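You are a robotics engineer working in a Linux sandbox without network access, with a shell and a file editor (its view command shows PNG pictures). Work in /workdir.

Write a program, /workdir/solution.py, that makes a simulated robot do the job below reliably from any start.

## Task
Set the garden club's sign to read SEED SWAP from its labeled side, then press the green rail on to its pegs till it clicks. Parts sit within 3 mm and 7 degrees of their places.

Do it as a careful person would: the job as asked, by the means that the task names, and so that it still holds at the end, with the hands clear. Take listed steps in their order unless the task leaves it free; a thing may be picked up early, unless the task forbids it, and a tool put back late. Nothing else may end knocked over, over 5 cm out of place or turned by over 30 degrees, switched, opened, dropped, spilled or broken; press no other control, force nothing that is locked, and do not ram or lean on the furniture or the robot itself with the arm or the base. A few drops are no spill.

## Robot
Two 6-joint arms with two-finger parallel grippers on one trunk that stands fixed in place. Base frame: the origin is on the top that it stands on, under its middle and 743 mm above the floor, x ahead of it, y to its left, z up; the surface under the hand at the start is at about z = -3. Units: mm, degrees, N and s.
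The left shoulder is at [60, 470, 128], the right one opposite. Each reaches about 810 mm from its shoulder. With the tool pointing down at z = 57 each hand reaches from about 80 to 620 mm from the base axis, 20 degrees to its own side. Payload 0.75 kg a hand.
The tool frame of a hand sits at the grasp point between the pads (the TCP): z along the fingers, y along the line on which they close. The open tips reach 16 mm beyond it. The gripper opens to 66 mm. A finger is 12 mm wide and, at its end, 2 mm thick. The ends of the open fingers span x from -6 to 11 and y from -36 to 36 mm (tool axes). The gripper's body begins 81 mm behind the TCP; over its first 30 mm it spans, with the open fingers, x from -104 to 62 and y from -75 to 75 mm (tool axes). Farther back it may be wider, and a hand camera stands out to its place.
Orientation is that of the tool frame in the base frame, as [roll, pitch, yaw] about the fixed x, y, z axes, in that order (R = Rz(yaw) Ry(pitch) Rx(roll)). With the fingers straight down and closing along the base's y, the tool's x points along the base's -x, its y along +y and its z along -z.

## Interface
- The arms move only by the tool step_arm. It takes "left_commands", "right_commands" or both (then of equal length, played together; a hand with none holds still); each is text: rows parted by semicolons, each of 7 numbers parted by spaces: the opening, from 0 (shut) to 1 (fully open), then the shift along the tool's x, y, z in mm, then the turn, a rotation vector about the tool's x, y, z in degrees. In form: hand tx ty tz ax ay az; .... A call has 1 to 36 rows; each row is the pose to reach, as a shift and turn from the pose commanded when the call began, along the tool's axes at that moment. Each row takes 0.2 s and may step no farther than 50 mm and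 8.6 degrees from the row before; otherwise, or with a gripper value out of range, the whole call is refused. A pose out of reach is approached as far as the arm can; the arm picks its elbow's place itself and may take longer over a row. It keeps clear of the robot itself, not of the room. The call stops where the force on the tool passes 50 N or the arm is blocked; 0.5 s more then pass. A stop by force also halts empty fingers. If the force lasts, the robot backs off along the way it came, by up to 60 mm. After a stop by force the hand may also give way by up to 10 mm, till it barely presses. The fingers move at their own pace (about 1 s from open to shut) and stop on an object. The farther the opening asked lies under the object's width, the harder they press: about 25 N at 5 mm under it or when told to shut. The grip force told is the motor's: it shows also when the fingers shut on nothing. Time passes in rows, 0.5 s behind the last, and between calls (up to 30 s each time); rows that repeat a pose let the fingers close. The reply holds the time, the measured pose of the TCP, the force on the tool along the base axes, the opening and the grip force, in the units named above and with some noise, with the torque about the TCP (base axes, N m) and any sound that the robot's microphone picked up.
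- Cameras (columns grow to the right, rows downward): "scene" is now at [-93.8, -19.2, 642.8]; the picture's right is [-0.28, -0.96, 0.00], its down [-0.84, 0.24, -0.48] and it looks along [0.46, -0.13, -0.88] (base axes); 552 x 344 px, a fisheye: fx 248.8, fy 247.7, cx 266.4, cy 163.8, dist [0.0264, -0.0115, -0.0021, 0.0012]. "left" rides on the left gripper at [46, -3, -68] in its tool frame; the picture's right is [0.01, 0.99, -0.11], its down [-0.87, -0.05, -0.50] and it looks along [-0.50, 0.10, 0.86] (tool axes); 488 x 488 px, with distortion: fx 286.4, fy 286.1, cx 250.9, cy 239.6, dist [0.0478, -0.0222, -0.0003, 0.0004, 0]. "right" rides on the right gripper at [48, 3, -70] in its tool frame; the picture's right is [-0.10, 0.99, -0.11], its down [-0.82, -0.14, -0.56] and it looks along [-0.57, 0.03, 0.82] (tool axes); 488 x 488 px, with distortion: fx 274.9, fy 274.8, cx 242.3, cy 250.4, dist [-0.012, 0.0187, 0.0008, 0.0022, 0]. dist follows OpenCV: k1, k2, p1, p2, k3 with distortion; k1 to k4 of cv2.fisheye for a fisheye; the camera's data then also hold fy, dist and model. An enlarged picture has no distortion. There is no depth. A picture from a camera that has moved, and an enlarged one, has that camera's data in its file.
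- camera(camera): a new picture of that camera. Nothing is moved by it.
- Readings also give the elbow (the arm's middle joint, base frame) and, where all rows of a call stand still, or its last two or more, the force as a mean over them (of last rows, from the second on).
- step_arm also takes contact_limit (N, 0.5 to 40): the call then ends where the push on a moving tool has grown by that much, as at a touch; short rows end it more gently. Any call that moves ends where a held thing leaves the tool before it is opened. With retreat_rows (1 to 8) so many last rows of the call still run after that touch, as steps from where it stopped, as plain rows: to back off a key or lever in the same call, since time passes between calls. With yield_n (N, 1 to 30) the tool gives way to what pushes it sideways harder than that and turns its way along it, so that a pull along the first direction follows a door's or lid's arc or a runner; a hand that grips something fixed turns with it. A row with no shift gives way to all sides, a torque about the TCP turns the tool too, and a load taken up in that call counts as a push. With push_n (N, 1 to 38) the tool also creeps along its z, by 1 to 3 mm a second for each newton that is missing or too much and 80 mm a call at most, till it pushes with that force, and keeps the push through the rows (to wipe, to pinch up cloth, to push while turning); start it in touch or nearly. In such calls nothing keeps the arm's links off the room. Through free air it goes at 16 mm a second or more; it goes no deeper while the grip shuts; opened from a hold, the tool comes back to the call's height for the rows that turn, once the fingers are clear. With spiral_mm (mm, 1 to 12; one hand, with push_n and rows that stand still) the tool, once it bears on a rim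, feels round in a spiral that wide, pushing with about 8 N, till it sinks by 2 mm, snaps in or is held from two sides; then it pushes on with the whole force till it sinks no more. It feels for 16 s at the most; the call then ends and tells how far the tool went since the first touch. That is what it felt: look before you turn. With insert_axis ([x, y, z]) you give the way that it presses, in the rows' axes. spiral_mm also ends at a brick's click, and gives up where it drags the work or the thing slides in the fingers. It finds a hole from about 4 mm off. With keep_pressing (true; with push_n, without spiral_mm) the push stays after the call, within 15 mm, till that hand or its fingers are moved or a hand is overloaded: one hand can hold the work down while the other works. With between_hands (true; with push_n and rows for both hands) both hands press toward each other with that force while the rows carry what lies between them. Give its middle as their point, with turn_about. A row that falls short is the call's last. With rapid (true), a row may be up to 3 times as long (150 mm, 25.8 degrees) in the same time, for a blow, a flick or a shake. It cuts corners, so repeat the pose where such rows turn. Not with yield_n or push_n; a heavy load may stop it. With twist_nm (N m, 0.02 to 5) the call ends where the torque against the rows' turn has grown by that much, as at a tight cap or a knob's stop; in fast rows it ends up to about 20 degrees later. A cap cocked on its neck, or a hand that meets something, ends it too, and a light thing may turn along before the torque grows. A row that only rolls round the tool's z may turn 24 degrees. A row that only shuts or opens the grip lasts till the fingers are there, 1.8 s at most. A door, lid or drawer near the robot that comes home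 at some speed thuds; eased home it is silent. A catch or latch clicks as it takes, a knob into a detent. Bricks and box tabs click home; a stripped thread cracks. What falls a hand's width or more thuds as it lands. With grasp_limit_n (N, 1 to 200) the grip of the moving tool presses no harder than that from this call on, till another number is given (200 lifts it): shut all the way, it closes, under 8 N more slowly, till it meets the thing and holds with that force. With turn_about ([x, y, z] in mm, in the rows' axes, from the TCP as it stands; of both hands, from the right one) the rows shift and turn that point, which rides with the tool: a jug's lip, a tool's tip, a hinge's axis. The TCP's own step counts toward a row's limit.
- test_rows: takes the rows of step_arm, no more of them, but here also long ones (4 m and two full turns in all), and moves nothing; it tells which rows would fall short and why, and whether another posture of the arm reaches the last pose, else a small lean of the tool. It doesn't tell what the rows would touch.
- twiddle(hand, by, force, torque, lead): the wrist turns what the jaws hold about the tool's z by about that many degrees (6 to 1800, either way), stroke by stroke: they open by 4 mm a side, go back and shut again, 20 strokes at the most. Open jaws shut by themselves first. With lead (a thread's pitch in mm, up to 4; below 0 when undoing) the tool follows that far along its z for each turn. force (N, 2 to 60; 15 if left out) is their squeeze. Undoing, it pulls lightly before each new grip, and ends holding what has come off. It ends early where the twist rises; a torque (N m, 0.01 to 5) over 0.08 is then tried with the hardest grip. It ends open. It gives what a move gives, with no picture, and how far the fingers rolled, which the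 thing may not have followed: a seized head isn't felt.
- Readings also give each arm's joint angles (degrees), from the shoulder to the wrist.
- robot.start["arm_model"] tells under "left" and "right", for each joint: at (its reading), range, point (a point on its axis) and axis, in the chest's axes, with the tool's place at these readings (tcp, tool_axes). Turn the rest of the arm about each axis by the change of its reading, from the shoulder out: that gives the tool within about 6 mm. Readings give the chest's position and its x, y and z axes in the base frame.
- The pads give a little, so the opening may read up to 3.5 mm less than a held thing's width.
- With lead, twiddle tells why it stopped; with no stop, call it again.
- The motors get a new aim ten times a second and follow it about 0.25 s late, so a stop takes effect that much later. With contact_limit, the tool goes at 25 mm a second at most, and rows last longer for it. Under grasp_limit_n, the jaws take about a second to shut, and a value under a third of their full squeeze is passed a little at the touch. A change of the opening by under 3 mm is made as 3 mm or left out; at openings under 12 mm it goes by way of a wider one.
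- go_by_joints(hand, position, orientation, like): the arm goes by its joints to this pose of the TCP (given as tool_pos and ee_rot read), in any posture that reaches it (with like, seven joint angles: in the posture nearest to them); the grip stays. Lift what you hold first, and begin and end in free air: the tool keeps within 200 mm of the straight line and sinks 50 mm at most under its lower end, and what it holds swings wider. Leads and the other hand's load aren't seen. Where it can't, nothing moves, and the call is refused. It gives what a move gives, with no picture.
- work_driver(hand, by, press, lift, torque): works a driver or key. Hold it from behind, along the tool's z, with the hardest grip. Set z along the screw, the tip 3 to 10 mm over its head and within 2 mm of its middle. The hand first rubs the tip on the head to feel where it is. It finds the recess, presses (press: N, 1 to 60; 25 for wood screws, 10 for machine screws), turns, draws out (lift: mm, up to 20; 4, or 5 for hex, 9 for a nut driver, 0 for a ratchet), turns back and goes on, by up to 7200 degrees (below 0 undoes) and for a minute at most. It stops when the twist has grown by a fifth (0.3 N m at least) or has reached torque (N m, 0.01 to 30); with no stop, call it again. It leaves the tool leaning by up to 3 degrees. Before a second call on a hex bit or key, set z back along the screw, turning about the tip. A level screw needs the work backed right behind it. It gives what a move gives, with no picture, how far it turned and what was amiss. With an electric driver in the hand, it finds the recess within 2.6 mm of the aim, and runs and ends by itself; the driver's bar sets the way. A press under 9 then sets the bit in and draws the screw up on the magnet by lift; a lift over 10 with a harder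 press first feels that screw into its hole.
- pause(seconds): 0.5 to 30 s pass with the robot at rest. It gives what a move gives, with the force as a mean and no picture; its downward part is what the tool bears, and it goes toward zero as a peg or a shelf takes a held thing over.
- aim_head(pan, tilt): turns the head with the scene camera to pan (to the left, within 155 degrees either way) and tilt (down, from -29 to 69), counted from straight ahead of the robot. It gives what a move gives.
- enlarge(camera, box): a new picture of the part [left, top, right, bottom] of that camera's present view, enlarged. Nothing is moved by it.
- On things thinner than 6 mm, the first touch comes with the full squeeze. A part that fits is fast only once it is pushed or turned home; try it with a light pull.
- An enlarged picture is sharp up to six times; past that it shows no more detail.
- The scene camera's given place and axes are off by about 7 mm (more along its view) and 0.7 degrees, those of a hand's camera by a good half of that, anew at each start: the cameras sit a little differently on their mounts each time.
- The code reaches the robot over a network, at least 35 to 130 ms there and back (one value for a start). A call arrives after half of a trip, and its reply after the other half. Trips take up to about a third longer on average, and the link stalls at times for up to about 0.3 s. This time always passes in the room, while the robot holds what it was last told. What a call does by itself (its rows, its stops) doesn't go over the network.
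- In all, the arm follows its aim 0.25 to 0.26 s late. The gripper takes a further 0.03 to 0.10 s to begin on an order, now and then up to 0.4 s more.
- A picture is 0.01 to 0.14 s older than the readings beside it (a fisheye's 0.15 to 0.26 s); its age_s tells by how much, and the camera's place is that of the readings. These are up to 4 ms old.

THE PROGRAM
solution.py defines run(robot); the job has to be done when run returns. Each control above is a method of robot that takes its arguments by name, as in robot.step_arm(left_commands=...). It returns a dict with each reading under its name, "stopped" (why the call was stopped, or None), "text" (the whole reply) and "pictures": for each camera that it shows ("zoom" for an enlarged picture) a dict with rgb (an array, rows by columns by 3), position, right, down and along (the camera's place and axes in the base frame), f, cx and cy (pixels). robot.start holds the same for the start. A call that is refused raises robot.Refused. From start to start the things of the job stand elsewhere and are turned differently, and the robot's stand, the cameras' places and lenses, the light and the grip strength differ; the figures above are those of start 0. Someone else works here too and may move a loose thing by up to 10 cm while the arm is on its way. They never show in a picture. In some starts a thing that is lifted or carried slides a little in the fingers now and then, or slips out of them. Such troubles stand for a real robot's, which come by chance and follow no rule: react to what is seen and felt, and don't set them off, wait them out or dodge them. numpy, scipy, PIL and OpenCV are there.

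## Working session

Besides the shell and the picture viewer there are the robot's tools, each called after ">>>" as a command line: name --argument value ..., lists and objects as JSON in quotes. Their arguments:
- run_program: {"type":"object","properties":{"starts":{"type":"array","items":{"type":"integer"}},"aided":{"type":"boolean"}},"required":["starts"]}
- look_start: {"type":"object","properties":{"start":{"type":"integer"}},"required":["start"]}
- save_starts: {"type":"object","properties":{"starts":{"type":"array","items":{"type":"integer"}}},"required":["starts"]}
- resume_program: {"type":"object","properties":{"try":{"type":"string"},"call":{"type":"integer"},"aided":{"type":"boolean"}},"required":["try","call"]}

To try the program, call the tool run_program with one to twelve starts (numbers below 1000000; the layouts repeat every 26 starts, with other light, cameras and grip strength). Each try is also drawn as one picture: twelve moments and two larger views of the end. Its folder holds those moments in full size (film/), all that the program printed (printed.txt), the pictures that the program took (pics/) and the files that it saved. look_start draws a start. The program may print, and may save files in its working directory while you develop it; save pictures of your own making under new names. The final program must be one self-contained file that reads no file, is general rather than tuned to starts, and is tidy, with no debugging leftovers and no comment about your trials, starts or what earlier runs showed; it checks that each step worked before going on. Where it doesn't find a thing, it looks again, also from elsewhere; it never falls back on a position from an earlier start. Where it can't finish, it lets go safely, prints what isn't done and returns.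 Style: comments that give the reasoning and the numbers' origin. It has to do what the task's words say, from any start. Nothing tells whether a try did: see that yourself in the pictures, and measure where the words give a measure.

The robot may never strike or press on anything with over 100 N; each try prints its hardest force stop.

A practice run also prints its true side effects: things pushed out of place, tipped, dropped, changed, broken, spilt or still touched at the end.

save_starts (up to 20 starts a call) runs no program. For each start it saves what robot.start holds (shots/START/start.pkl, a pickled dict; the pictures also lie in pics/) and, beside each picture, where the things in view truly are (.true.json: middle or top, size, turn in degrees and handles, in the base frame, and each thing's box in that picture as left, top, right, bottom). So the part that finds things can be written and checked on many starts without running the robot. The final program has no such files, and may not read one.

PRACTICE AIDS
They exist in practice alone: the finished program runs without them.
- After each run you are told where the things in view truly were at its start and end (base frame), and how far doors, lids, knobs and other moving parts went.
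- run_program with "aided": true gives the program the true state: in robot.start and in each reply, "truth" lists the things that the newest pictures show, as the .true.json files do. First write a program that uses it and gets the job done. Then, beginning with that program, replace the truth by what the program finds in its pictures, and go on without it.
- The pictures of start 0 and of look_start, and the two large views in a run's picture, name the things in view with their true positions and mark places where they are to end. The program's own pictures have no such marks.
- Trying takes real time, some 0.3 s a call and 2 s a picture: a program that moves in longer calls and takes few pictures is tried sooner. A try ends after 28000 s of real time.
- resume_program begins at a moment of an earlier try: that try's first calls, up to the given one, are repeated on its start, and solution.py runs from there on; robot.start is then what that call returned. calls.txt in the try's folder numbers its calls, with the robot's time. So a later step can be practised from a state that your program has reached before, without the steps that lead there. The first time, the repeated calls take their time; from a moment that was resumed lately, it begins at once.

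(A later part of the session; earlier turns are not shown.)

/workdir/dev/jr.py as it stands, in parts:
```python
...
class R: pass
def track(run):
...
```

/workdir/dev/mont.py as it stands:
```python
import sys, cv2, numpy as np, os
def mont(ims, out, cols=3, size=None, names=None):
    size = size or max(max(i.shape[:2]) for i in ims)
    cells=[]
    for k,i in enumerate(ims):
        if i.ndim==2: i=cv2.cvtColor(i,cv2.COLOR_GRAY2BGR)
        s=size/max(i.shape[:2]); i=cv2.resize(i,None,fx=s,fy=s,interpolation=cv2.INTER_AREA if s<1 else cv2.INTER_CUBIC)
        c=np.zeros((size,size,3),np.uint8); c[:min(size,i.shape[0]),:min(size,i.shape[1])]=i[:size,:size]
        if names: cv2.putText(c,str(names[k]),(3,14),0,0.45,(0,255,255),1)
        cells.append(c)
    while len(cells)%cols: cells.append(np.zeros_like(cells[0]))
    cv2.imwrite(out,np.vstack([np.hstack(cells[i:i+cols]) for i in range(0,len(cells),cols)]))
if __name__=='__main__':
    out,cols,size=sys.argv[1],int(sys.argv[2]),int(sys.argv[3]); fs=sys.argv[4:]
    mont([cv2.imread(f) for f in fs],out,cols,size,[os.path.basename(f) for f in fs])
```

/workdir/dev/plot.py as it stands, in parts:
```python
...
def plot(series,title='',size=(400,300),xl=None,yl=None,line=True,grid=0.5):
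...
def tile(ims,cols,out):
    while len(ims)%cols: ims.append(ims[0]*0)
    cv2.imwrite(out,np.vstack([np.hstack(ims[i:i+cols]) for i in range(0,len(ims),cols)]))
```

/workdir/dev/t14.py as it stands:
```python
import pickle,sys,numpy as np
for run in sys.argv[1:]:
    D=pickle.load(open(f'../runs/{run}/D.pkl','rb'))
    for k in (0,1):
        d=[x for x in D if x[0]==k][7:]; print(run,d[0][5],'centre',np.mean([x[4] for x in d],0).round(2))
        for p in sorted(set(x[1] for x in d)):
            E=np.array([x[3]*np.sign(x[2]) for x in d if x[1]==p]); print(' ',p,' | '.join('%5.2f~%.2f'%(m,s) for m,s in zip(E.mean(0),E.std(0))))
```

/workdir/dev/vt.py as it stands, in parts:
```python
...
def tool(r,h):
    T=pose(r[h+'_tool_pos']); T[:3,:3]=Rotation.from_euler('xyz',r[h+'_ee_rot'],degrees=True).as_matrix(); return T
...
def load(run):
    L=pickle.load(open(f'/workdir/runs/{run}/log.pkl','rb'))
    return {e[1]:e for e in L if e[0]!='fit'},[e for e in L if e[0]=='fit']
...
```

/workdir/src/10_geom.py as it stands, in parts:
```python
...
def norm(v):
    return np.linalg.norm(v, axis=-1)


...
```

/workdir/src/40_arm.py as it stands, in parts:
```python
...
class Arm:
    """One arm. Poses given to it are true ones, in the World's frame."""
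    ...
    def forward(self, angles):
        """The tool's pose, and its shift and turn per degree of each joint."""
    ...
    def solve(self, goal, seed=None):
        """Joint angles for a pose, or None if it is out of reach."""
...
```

>>> run_program --starts '[1,4]' --aided true

```text
start 1: the program ran to its end; ended at 298 s after 178 calls; force stops 0; side effects: none; picture: runs/012_start1/film.png
truly, at the start (base frame, mm): sign stand middle [239.0, -270.0, 41.0], turned -86.0 degrees; letter p tile middle [348.0, -260.0, 35.0], turned 93.0 degrees; letter e tile middle [257.0, 109.0, 35.0], turned 95.0 degrees; letter s tile middle [356.0, -366.0, 35.0], turned 93.0 degrees; letter w tile middle [242.0, 267.0, 35.0], turned -85.0 degrees; letter d tile middle [262.0, 57.0, 35.0], turned -84.0 degrees; letter s tile middle [341.0, -155.0, 35.0], turned 94.0 degrees; letter a tile middle [352.0, -313.0, 35.0], turned 94.0 degrees; letter e tile middle [247.0, 215.0, 35.0], turned 96.0 degrees; top rail middle [478.0, -162.0, 6.0], turned 101.0 degrees; letter r tile middle [344.0, -208.0, 35.0], turned -86.0 degrees; letter b tile middle [252.0, 162.0, 35.0], turned -85.0 degrees; letter holder middle [252.0, 162.0, 7.0], turned -85.0 degrees; letter holder middle [348.0, -260.0, 7.0], turned -86.0 degrees
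truly, at the end (base frame, mm): sign stand middle [239.0, -270.0, 41.0], turned -86.0 degrees; letter p tile middle [348.0, -260.0, 35.0], turned 93.0 degrees; letter e tile middle [257.0, 109.0, 35.0], turned 95.0 degrees; letter w tile middle [242.0, 267.0, 35.0], turned -85.0 degrees; letter d tile middle [262.0, 57.0, 35.0], turned -84.0 degrees; letter s tile middle [341.0, -155.0, 35.0], turned 94.0 degrees; letter a tile middle [352.0, -313.0, 35.0], turned 94.0 degrees; letter e tile middle [247.0, 215.0, 35.0], turned 96.0 degrees; top rail middle [478.0, -162.0, 6.0], turned 101.0 degrees; letter r tile middle [344.0, -208.0, 35.0], turned -86.0 degrees; letter holder middle [348.0, -260.0, 7.0], turned -86.0 degrees; letter b tile middle [252.0, 162.0, 35.0], turned -85.0 degrees; letter holder middle [252.0, 162.0, 7.0], turned -85.0 degrees
                                                                                                                                                                                                                                                                                                                                                                                                                                                                                                                                                                                                                                                                                                                                                                                                                                                                                                                                                                                                                                                                                                                                                                                                                                                                                                                                                                                                                                                                                                                                                                                          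                                                                                                                                                                                                                                                                                                                                                                                                                                                                                                                                                                                                                                                                                                                                                                                                                                                                                                                                                                                                        .

start 4: the program ran to its end; ended at 289 s after 178 calls; force stops 0; side effects: none; picture: runs/012_start4/film.png
truly, at the start (base frame, mm): sign stand middle [160.0, 29.0, 42.0], turned -89.0 degrees; letter p tile middle [284.0, 152.0, 36.0], turned 98.0 degrees; letter e tile middle [319.0, -232.0, 36.0], turned 77.0 degrees; letter s tile middle [261.0, 312.0, 36.0], turned -82.0 degrees; letter w tile middle [276.0, 205.0, 36.0], turned -82.0 degrees; letter d tile middle [254.0, 365.0, 36.0], turned -81.0 degrees; letter s tile middle [330.0, -180.0, 36.0], turned 76.0 degrees; letter a tile middle [352.0, -74.0, 36.0], turned -102.0 degrees; letter e tile middle [308.0, -285.0, 36.0], turned 78.0 degrees; top rail middle [481.0, 225.0, 6.0], turned 79.0 degrees; letter r tile middle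 [341.0, -127.0, 36.0], turned -102.0 degrees; letter holder middle [330.0, -180.0, 7.0], turned -102.0 degrees; letter b tile middle [269.0, 259.0, 36.0], turned -82.0 degrees; letter holder middle [269.0, 259.0, 7.0], turned -82.0 degrees
truly, at the end (base frame, mm): sign stand middle [160.0, 29.0, 42.0], turned -89.0 degrees; letter p tile middle [284.0, 152.0, 36.0], turned 98.0 degrees; letter e tile middle [319.0, -232.0, 36.0], turned 77.0 degrees; letter s tile middle [261.0, 312.0, 36.0], turned -82.0 degrees; letter w tile middle [276.0, 205.0, 36.0], turned -82.0 degrees; letter d tile middle [254.0, 365.0, 36.0], turned -81.0 degrees; letter s tile middle [330.0, -180.0, 36.0], turned 76.0 degrees; letter a tile middle [352.0, -74.0, 36.0], turned -102.0 degrees; letter e tile middle [308.0, -285.0, 36.0], turned 78.0 degrees; top rail middle [481.0, 225.0, 6.0], turned 79.0 degrees; letter holder middle [330.0, -180.0, 7.0], turned -102.0 degrees; letter r tile middle [341.0, -127.0, 36.0], turned -102.0 degrees; letter b tile middle [269.0, 259.0, 36.0], turned -82.0 degrees; letter holder middle [269.0, 259.0, 7.0], turned -82.0 degrees
                                                                                                                                                                                                                                                                                                                                                                                                                                                                                                                                                                                                                                                                                                                                                                                                                                                                                                                                                                                                                                                                                                                                                                                                                                                                       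                                                                                                                                                                                                                                                                                                                                                                                                                                                                                                                                                                                                                                                                                                                                                                                                                                                                                                                                                                                                                                                                                                                                                                                                                                                                                                                           .
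```

```bash
cd /workdir/dev && head -c 300 ../runs/012_start1/printed.txt | head -2 | cut -c1-200; python3 t14.py 012_start1 012_start4
```

```text
CRASH Trouble("a place is out of the right arm's reach") [('run', 1316), ('run', 1259), ('swing', 828), ('motor_angles', 752)]
cpu 1 s                                                                                                                                                                      
012_start1 [ 5.200e+01 -1.120e+01  1.137e+02 -1.000e-01  7.810e+01 -3.810e+01] centre [-0.04 -0.58 -0.46  0.05  0.03 -0.06]
  0 -0.05~0.18 | -0.14~0.09 | -0.14~0.12 | -0.02~0.12 |  0.03~0.12 | -0.02~0.23
  1 -0.02~0.13 |  0.03~0.16 | -0.02~0.20 |  0.14~0.10 |  0.05~0.15 |  0.05~0.17
  2 -0.04~0.10 |  0.23~0.12 | -0.02~0.13 |  0.15~0.12 |  0.17~0.17 |  0.11~0.16
  3 -0.04~0.18 | -0.17~0.23 | -0.20~0.21 |  0.05~0.13 |  0.04~0.19 |  0.08~0.21
  4  0.04~0.12 |  0.07~0.21 |  0.03~0.13 |  0.01~0.10 | -0.01~0.15 | -0.06~0.17
  5 -0.01~0.09 |  0.12~0.13 | -0.02~0.14 |  0.04~0.09 |  0.06~0.11 |  0.05~0.16
  6  0.09~0.17 |  0.01~0.18 | -0.01~0.14 |  0.04~0.12 |  0.02~0.14 |  0.07~0.18Traceback (most recent call last):
  File "/workdir/dev/t14.py", line 5, in <module>
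    d=[x for x in D if x[0]==k][7:]; print(run,d[0][5],'centre',np.mean([x[4] for x in d],0).round(2))
                                               ~^^^
IndexError: list index out of range
```

```bash
cd /workdir/dev && sed -i 's/for k in (0,1)/for k in (0,)/' t14.py && python3 t14.py 012_start4; for r in 009_start5 010_start1 010_start2; do echo $r; sed -n '/rail grip/,$p' ../runs/$r/printed.txt | cut -c1-190; done; python3 jr.py 010_start1 452 470
```

```text
012_start4 [ 51.1 -11.6 113.5   0.3  77.9 -38.3] centre [ 0.07 -0.54 -0.52  0.02  0.03  0.08]
  0 -0.11~0.10 | -0.13~0.10 | -0.13~0.13 |  0.08~0.12 |  0.05~0.14 |  0.04~0.18
  1 -0.01~0.13 |  0.05~0.16 | -0.02~0.15 |  0.09~0.10 |  0.07~0.15 |  0.07~0.14
  2 -0.04~0.13 |  0.16~0.15 |  0.03~0.15 |  0.20~0.13 |  0.15~0.15 |  0.00~0.20
  3 -0.06~0.14 | -0.16~0.15 | -0.11~0.12 |  0.05~0.14 |  0.08~0.14 |  0.02~0.18
  4  0.04~0.12 |  0.08~0.15 | -0.00~0.16 | -0.01~0.11 |  0.05~0.17 |  0.00~0.17
  5 -0.05~0.12 |  0.16~0.12 | -0.03~0.15 |  0.03~0.10 |  0.04~0.15 | -0.01~0.13
  6  0.02~0.14 | -0.01~0.15 |  0.01~0.13 |  0.05~0.15 |  0.06~0.18 |  0.14~0.16
009_start5
010_start1
[387] rail grip right (0, 1, 0)
[389] look r [1.2 1.7 -0.3 0.2 -0.1 0.2] 1.00 18 x1
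[391] look r [-0.7 -3.5 -0.1 -0.1 -1.1 -0.1] 0.99 20 x1
[393] look r [1.7 -4.8 -0.3 0.3 0.2 -0.1] 0.98 20 x1
[393] pick off [-6.42 -1.21 0.57] [0.1 -0.06 0.08]
[395] look r [0.9 -2.8 1.3 0.1 0 -0.1] 0.99 20 x1
[395] pick off [-8.22 -1.13 0.61] [0.18 -0.22 0.7]
[397] look r [0.4 -1.9 0.7 0.1 0.1 -0.2] 0.99 20 x1
[397] pick off [-6.81 -1.8 0.88] [-0.29 -0.47 1.13]
[399] look r [0.6 -1.1 1.1 0 0 -0.1] 0.98 20 x1
[399] pick off [-7.01 -1.77 0.78] [-0.21 -0.46 1.15]
[401] TRUTH MOVED top rail [478 -162 6 101.] [475 -162 6 101.]
[401] width 20.1
[402] look r [2.1 1.8 0.5 0.1 -0.1 -0.4] 0.98 20 x1
[406] look r [-3.7 7.6 -1.2 -0.2 0.8 0.1] 1.00 10 x1
[409] rail [-12.45 -9.72 51 0.35 -1.58 0.35] [[-12.4, -10.8, 45.9], [-12.5, -8.6, 56.1]] inhand [13.28 0.26 18.45] 0.63 59 0.87 59 [6.3, 7.5, 1.5]
[413] rail [5.37 0.44 18.02 0.69 1.66 1.23] [[5.5, -3.6, 23.4], [5.2, 4.5, 12.6]] inhand [16.99 0.1 18.41] 0.73 67 0.81 51 [0.3, 0.7, 3.6]
[417] rail [1.78 -1.49 16.99 0.89 2.16 0.07] [[1.9, -1.8, 24.0], [1.7, -1.2, 10.0]] inhand [16.17 0.01 18.33] 0.95 87 0.88 52 [-0.7, -0.3, 2.0]
[421] rail [0.34 -0.5 16.82 1.13 2.55 0.07] [[0.5, -0.8, 25.1], [0.2, -0.2, 8.5]] inhand [14.9 0.02 18.53] 0.97 90 0.92 52 [-0.4, -1.0, 2.1]
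[425] rail [0.12 -0.34 14.32 0.95 2.36 0.08] [[0.3, -0.7, 22.0], [-0.0, -0.0, 6.7]] inhand [14.02 -0.01 18.48] 0.95 89 0.88 50 [-1.6, -1.2, 1.5]
[429] rail [-0.13 -0.03 12.18 0.87 2.26 0.09] [[0.0, -0.4, 19.5], [-0.3, 0.3, 4.9]] inhand [13.61 -0.03 18.43] 0.98 91 0.93 50 [0.0, 0.3, 3.1]
[433] rail [-0.19 0.49 10.08 0.82 2.09 0.02] [[-0.1, 0.4, 16.9], [-0.3, 0.6, 3.3]] inhand [13.24 -0.03 18.46] 0.97 89 0.90 48 [-0.6, -0.7, 3.8]
[437] rail [-0.14 1.63 7.95 0.8 1.92 -0.28] [[-0.0, 2.5, 14.2], [-0.2, 0.8, 1.7]] inhand [13.16 -0.03 18.5] 0.96 90 0.90 49 [-0.8, -1.2, 4.6]
[441] rail [0.01 0.77 6.9 0.32 1.81 -0.02] [[0.1, 0.8, 12.8], [-0.1, 0.7, 1.0]] inhand [13.27 -0.11 18.4] 0.99 91 0.89 48 [-1.4, -0.4, -0.1]
[445] rail [-0.16 0.79 3.96 0.13 1.41 -0.01] [[-0.1, 0.8, 8.5], [-0.2, 0.8, -0.6]] inhand [12.86 -0.1 18.44] 0.98 89 0.90 49 [-3.0, -2.5, 2.1]
[449] rail [-0.27 1.49 2.59 0.23 0.92 -0.22] [[-0.2, 2.2, 5.6], [-0.3, 0.8, -0.4]] inhand [12.72 -0.11 18.34] 0.96 90 0.90 50 [-1.7, -2.2, 3.9]
[450] press [-1.9, -3.4, 3.7]
  [451] >> heard: snap
[451] press [-4.1, -5.5, 16.0]
[452] press [-7.4, -6.3, 25.3]
[453] press [-8.2, -9.8, 24.5]
[454] press [-8.1, -7.7, 23.9]
[455] press [-5.1, -2.6, 18.4]
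[456] press [-6.3, -3.5, 21.5]
[457] press [-8.3, -5.9, 25.9]
[458] press [-6.9, -3.6, 21.7]
[459] press [-8.0, -2.0, 22.0]
[460] press [-6.5, -3.1, 23.9]
[461] press [-6.8, -2.4, 23.5]
[462] press [-6.7, -1.5, 23.3]
[463] press [-5.7, -0.4, 22.7]
[466] rail [-12.8 7.49 -45.74 0.43 1.07 -0.24] [[-12.8, 8.3, -42.3], [-12.8, 6.7, -49.2]] inhand [9.1 -0.2 18.23] 0.06 3 0.31 30 [-5.7, -0.4, 22.7]
cpu 39 s                                                                                                                                                                                      
010_start2
[318] rail grip right (0, 1, 0)
[320] look r [-3.5 -2.7 1.2 -0.2 0.2 -0.1] 1.00 20 x1
[322] look r [-0.7 -4.8 2.9 -0.3 -0.3 -0.1] 0.99 20 x1
[324] look r [0.8 -0.5 -1.5 1.1 0.2 0] 0.98 9 x1
[324] pick off [-1.38 -1.53 1] [-0.15 -1.02 -0.01]
[326] look r [-0 -0.5 0.8 0.1 0.1 0] 0.97 9 x1
[326] pick off [-1.85 -0.69 0.82] [0.09 -1.02 -0.21]
[327] TRUTH MOVED top rail [402 -80 0 99.] [404 -79 0 99.]
[327] width 20.5
[328] look r [-1.7 -0.1 0 0.3 0.1 -0.1] 0.96 9 x1
[332] look r [1.7 3.4 -1.8 -0.8 0.2 0.1] 1.00 12 x1
[335] rail [-2.38 1.48 42.76 -0.45 -0.31 0.2] [[-2.4, 0.8, 41.7], [-2.4, 2.1, 43.8]] inhand [2.6 -0.22 18.94] 0.96 87 0.97 62 [3.0, 16.8, 0.6]
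[339] rail [0.11 0.14 19.59 -0.02 -0.02 0.08] [[0.1, -0.1, 19.5], [0.1, 0.4, 19.7]] inhand [3.7 -0.29 18.81] 0.96 86 0.97 63 [1.2, 1.5, 4.6]
[343] rail [0.34 0.06 7.93 -0.38 -0.53 -0.16] [[0.3, 0.6, 6.2], [0.3, -0.5, 9.7]] inhand [4.27 -0.29 18.76] 0.89 79 0.98 56 [-0.2, -2.5, 2.6]
[347] rail [0.36 -0.03 4 -0.6 -0.7 -0.18] [[0.4, 0.6, 1.7], [0.3, -0.6, 6.3]] inhand [4.5 -0.28 18.78] 0.82 72 0.98 55 [-1.3, -7.2, -0.4]
[348] press [0.8, 2.6, 3.9]
[349] press [0.0, 2.0, 4.1]
[350] press [0.0, -1.2, 12.1]
[351] press [0.7, 3.3, 15.4]
[352] press [0.2, -0.4, 16.0]
[353] press [0.3, -0.9, 15.5]
[354] press [0.9, 2.1, 10.7]
[355] press [1.4, 2.1, 12.6]
[356] press [1.1, 1.6, 15.4]
[357] press [0.8, 2.9, 12.6]
[358] press [0.0, 2.6, 13.9]
[359] press [0.4, 1.9, 13.4]
[360] press [1.0, 4.3, 13.9]
[361] press [0.3, 3.2, 13.4]
[364] rail [-7.99 2.6 -34.34 -0.77 1.22 -0.35] [[-7.9, 3.8, -30.3], [-8.0, 1.4, -38.4]] inhand [2.23 -0.41 18.43] 0.05 2 0.48 44 [0.3, 3.2, 13.4]
cpu 33 s                                                                                                                                                                                      
452 r  3 daim   0.00   0.41   0.43  -0.02  -0.84   0.03 | dq   0.00  -0.10   0.30   0.00  -0.50   0.10 | lag -0.26  0.95  0.06  0.17 -1.49 -0.92 | [ 51  -7 126  -2  60 -46]
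453 r  3 daim   0.00   0.42   0.42  -0.02  -0.84   0.03 | dq   0.20   0.30   0.30   0.00  -0.90   0.20 | lag -0.46  1.07  0.18  0.15 -1.43 -1.09 | [ 51  -7 127  -2  60 -46]
454 r  3 daim   0.00   0.44   0.41  -0.02  -0.85   0.03 | dq   0.10   0.30   0.30   0.10  -0.80   0.00 | lag -0.56  1.21  0.29  0.03 -1.48 -1.06 | [ 51  -7 127  -2  59 -46]
455 r  3 daim   0.00   0.45   0.40  -0.02  -0.85   0.03 | dq   0.10   0.90   0.50   0.20  -1.40   0.10 | lag -0.66  0.75  0.19 -0.19 -0.93 -1.12 | [ 51  -6 128  -2  57 -45]
456 r  3 daim   0.00   0.46   0.39  -0.02  -0.85   0.04 | dq   0.10   0.30   0.50   0.10  -1.10   0.00 | lag -0.76  0.91  0.08 -0.31 -0.68 -1.08 | [ 52  -6 128  -2  56 -45]
457 r  3 daim   0.00   0.47   0.38  -0.02  -0.85   0.04 | dq   0.00   0.10   0.20   0.00  -0.40   0.00 | lag -0.76  1.28  0.27 -0.33 -1.13 -1.05 | [ 52  -5 128  -2  56 -45]
458 r  3 daim   0.00   0.48   0.37  -0.02  -0.85   0.04 | dq   0.20   1.30   0.20   0.00  -1.10   0.10 | lag -0.96  0.47  0.44 -0.35 -0.88 -1.11 | [ 52  -4 128  -2  55 -45]
459 r  3 daim   0.00   0.49   0.36  -0.02  -0.86   0.04 | dq   0.00   0.10   0.40   0.00  -0.80   0.00 | lag -0.96  0.86  0.40 -0.37 -0.94 -1.07 | [ 52  -4 129  -2  54 -45]
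460 r  3 daim   0.00   0.51   0.35  -0.02  -0.86   0.04 | dq   0.10   0.60   0.30   0.10  -0.80   0.00 | lag -1.06  0.77  0.45 -0.50 -1.00 -1.03 | [ 52  -3 129  -2  53 -45]
461 r  3 daim   0.00   0.52   0.34  -0.02  -0.86   0.04 | dq   0.00   0.40   0.40   0.00  -1.00   0.10 | lag -1.06  0.89  0.39 -0.52 -0.85 -1.09 | [ 52  -3 130  -2  52 -45]
462 r  3 daim   0.00   0.53   0.33  -0.03  -0.86   0.04 | dq   0.10   0.60   0.40   0.00  -1.10   0.00 | lag -1.16  0.82  0.32 -0.55 -0.61 -1.05 | [ 52  -2 130  -2  51 -45]
463 r  3 daim   0.00   0.54   0.32  -0.03  -0.86   0.04 | dq   0.00   0.40   0.30   0.00  -0.90   0.00 | lag -1.16  0.96  0.34 -0.57 -0.58 -1.01 | [ 52  -2 130  -2  50 -45]
467 r  5 daim   1.12  -1.00  -0.26   0.61   0.52   0.95 | dq   0.00   0.00   0.00   0.00   0.00   0.00 | lag -0.04 -0.04  0.08  0.04 -0.05 -0.06 | [ 52  -2 130  -2  50 -45]
468 r  5 daim   0.00   0.00   0.00   0.00   0.00   0.00 | dq   0.00   0.10   0.00   0.00   0.10   0.00 | lag -0.04 -0.14  0.08  0.04 -0.15 -0.06 | [ 52  -2 130  -2  50 -45]
469 r  7 daim  -0.00  -8.50  -7.81  -0.30  14.82  -0.04 | dq   0.10  -7.50  -7.20  -0.10  14.80  -0.40 | lag -0.14 -1.14 -0.53 -0.17 -0.13  0.30 | [ 52  -9 123  -2  65 -46]
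470 r 16 daim -52.22 -13.87 -15.27  -2.88  29.42  43.85 | dq -52.20 -14.10 -15.10  -2.90  29.10  43.90 | lag -0.16 -0.91 -0.70 -0.14  0.19  0.25 | [  0 -24 108  -5  94  -2]
```

```bash
cd /workdir/dev && cat > t15.py <<'E'
from jr import *
from plot import *
ims=[]
for run in ('010_start1','010_start2','010_start8'):
    T=track(run); calls,_=load(run); r=R(); r.start=calls[0][3]; S={}
    for h in ('left','right'):
        a=Arm(r,h); t=[x for x in T if x[1]==h][:85]
        q=np.array([a.solve(tool(calls[x[0]][3],h),x[6]) for x in t]); d=q-np.array([x[6] for x in t]); print(run,h,d.mean(0),d.std(0))
        rr=np.array([norm((a.forward(x)[0][:3,3]-a.pivots[0])[:2]) for x in q]); dq=np.array([x[4] for x in t]); L=np.array([x[5] for x in t])-d
        for j in (1,2,4):
            for sg in (1,-1):
                s=sg*dq[:,j]>0.5; S.setdefault(j,[]).append((rr[s],L[s,j]))
    for j in S: ims.append(plot(S[j],run+' j%d'%j,xl=(150,750),yl=(-2.8,1) if j==1 else (-1.6,1),line=False,size=(450,280)))
tile(ims,3,'../tmp/a.png')
E
python3 t15.py
```

```text
010_start1 left [-0.    0.03 -0.01  0.01 -0.01 -0.03] [0.04 0.04 0.05 0.04 0.06 0.05]
010_start1 right [-0.02 -0.03  0.06 -0.01 -0.02 -0.01] [0.04 0.04 0.06 0.04 0.05 0.06]
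010_start2 left [ 0.02  0.03 -0.02  0.01 -0.    0.02] [0.03 0.04 0.06 0.04 0.06 0.05]
010_start2 right [-0.   -0.03  0.05 -0.01 -0.01  0.  ] [0.03 0.04 0.06 0.05 0.06 0.06]
010_start8 left [-0.   -0.04  0.08 -0.01 -0.03  0.01] [0.04 0.04 0.06 0.04 0.05 0.05]
010_start8 right [ 0.01  0.04 -0.04  0.    0.01 -0.01] [0.05 0.04 0.05 0.04 0.05 0.06]
```

View /workdir/tmp/a.png

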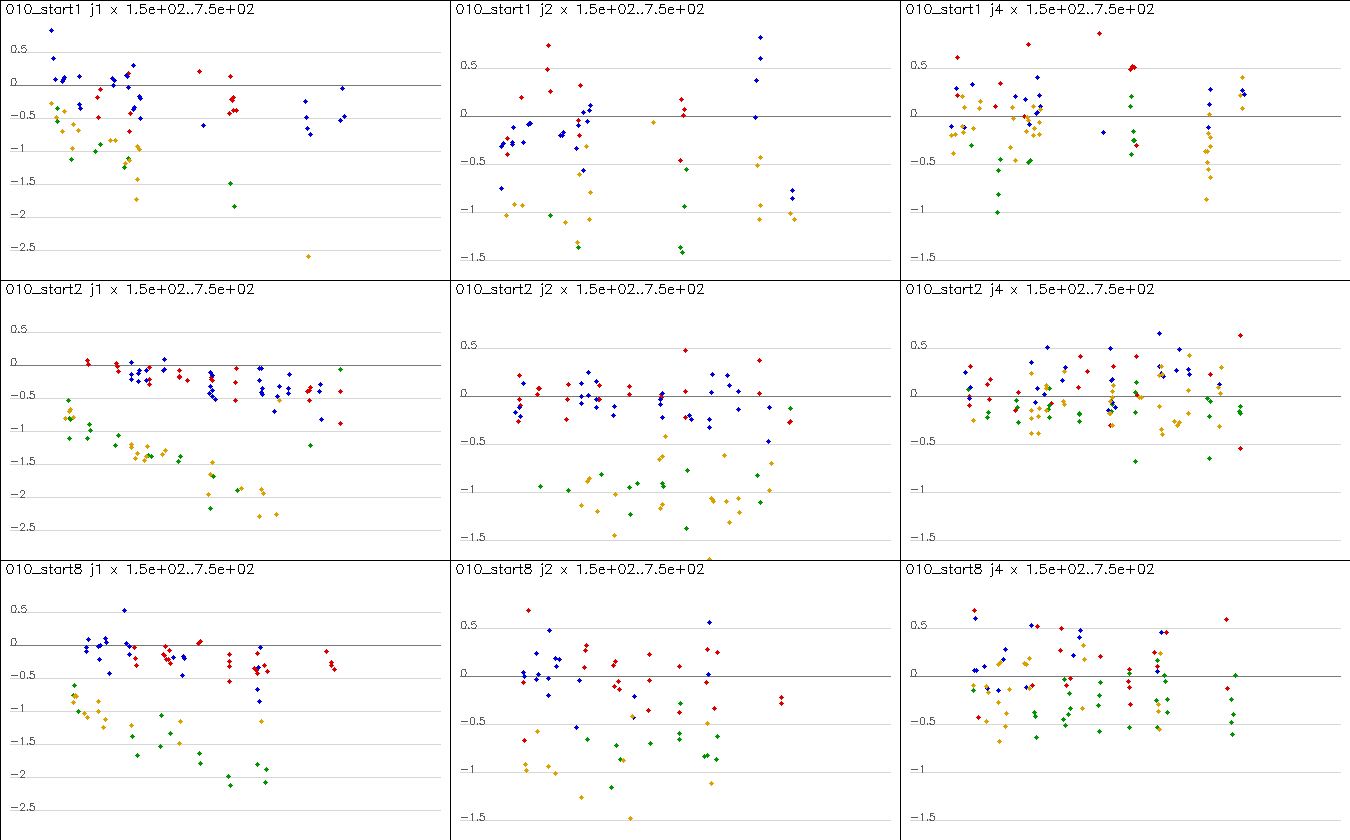

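```bash
cd /workdir/runs && grep -h "look" 010_*/printed.txt | awk '{for(i=1;i<=NF;i++) if($i ~ /^x[0-9]+$/) print $(i-2)}' | sort -n | head -12 | tr '\n' ' '; grep -E "^\[(14|18)\]" 010_*/printed.txt; cd 010_start1; python3 ../../dev/mont.py /workdir/tmp/a.png 2 700 fit_013.jpg fit_014.jpg
```

```text
0.60 0.63 0.65 0.65 0.66 0.67 0.69 0.70 0.71 0.72 0.72 0.72 010_start1/printed.txt:[14] look l [-4.1 -5.4 14.9 3.7 -3.7 -2.7] 0.60 154 x14
010_start1/printed.txt:[18] look r [-3.6 -11.1 3.6 4.4 1.1 -1.7] 0.91 207 x1
010_start2/printed.txt:[14] look l [-2.9 -6.5 7.8 -1.9 0.9 -0.4] 0.81 191 x14
010_start2/printed.txt:[18] look r [-3 -7.6 8 -2.2 1.3 -0.4] 0.82 188 x14
010_start4/printed.txt:[14] look l [12.1 2 5.6 2 0.9 1.2] 0.83 198 x14
010_start4/printed.txt:[18] look r [14.6 -7.8 5.7 2.4 -0.3 -0.1] 0.82 185 x14
010_start8/printed.txt:[14] look l [-10.9 -2.3 0.7 -1.1 0.8 1.5] 0.79 182 x14
010_start8/printed.txt:[18] look r [-11 5.5 -3 1 -1.2 2.9] 0.73 173 x14
```

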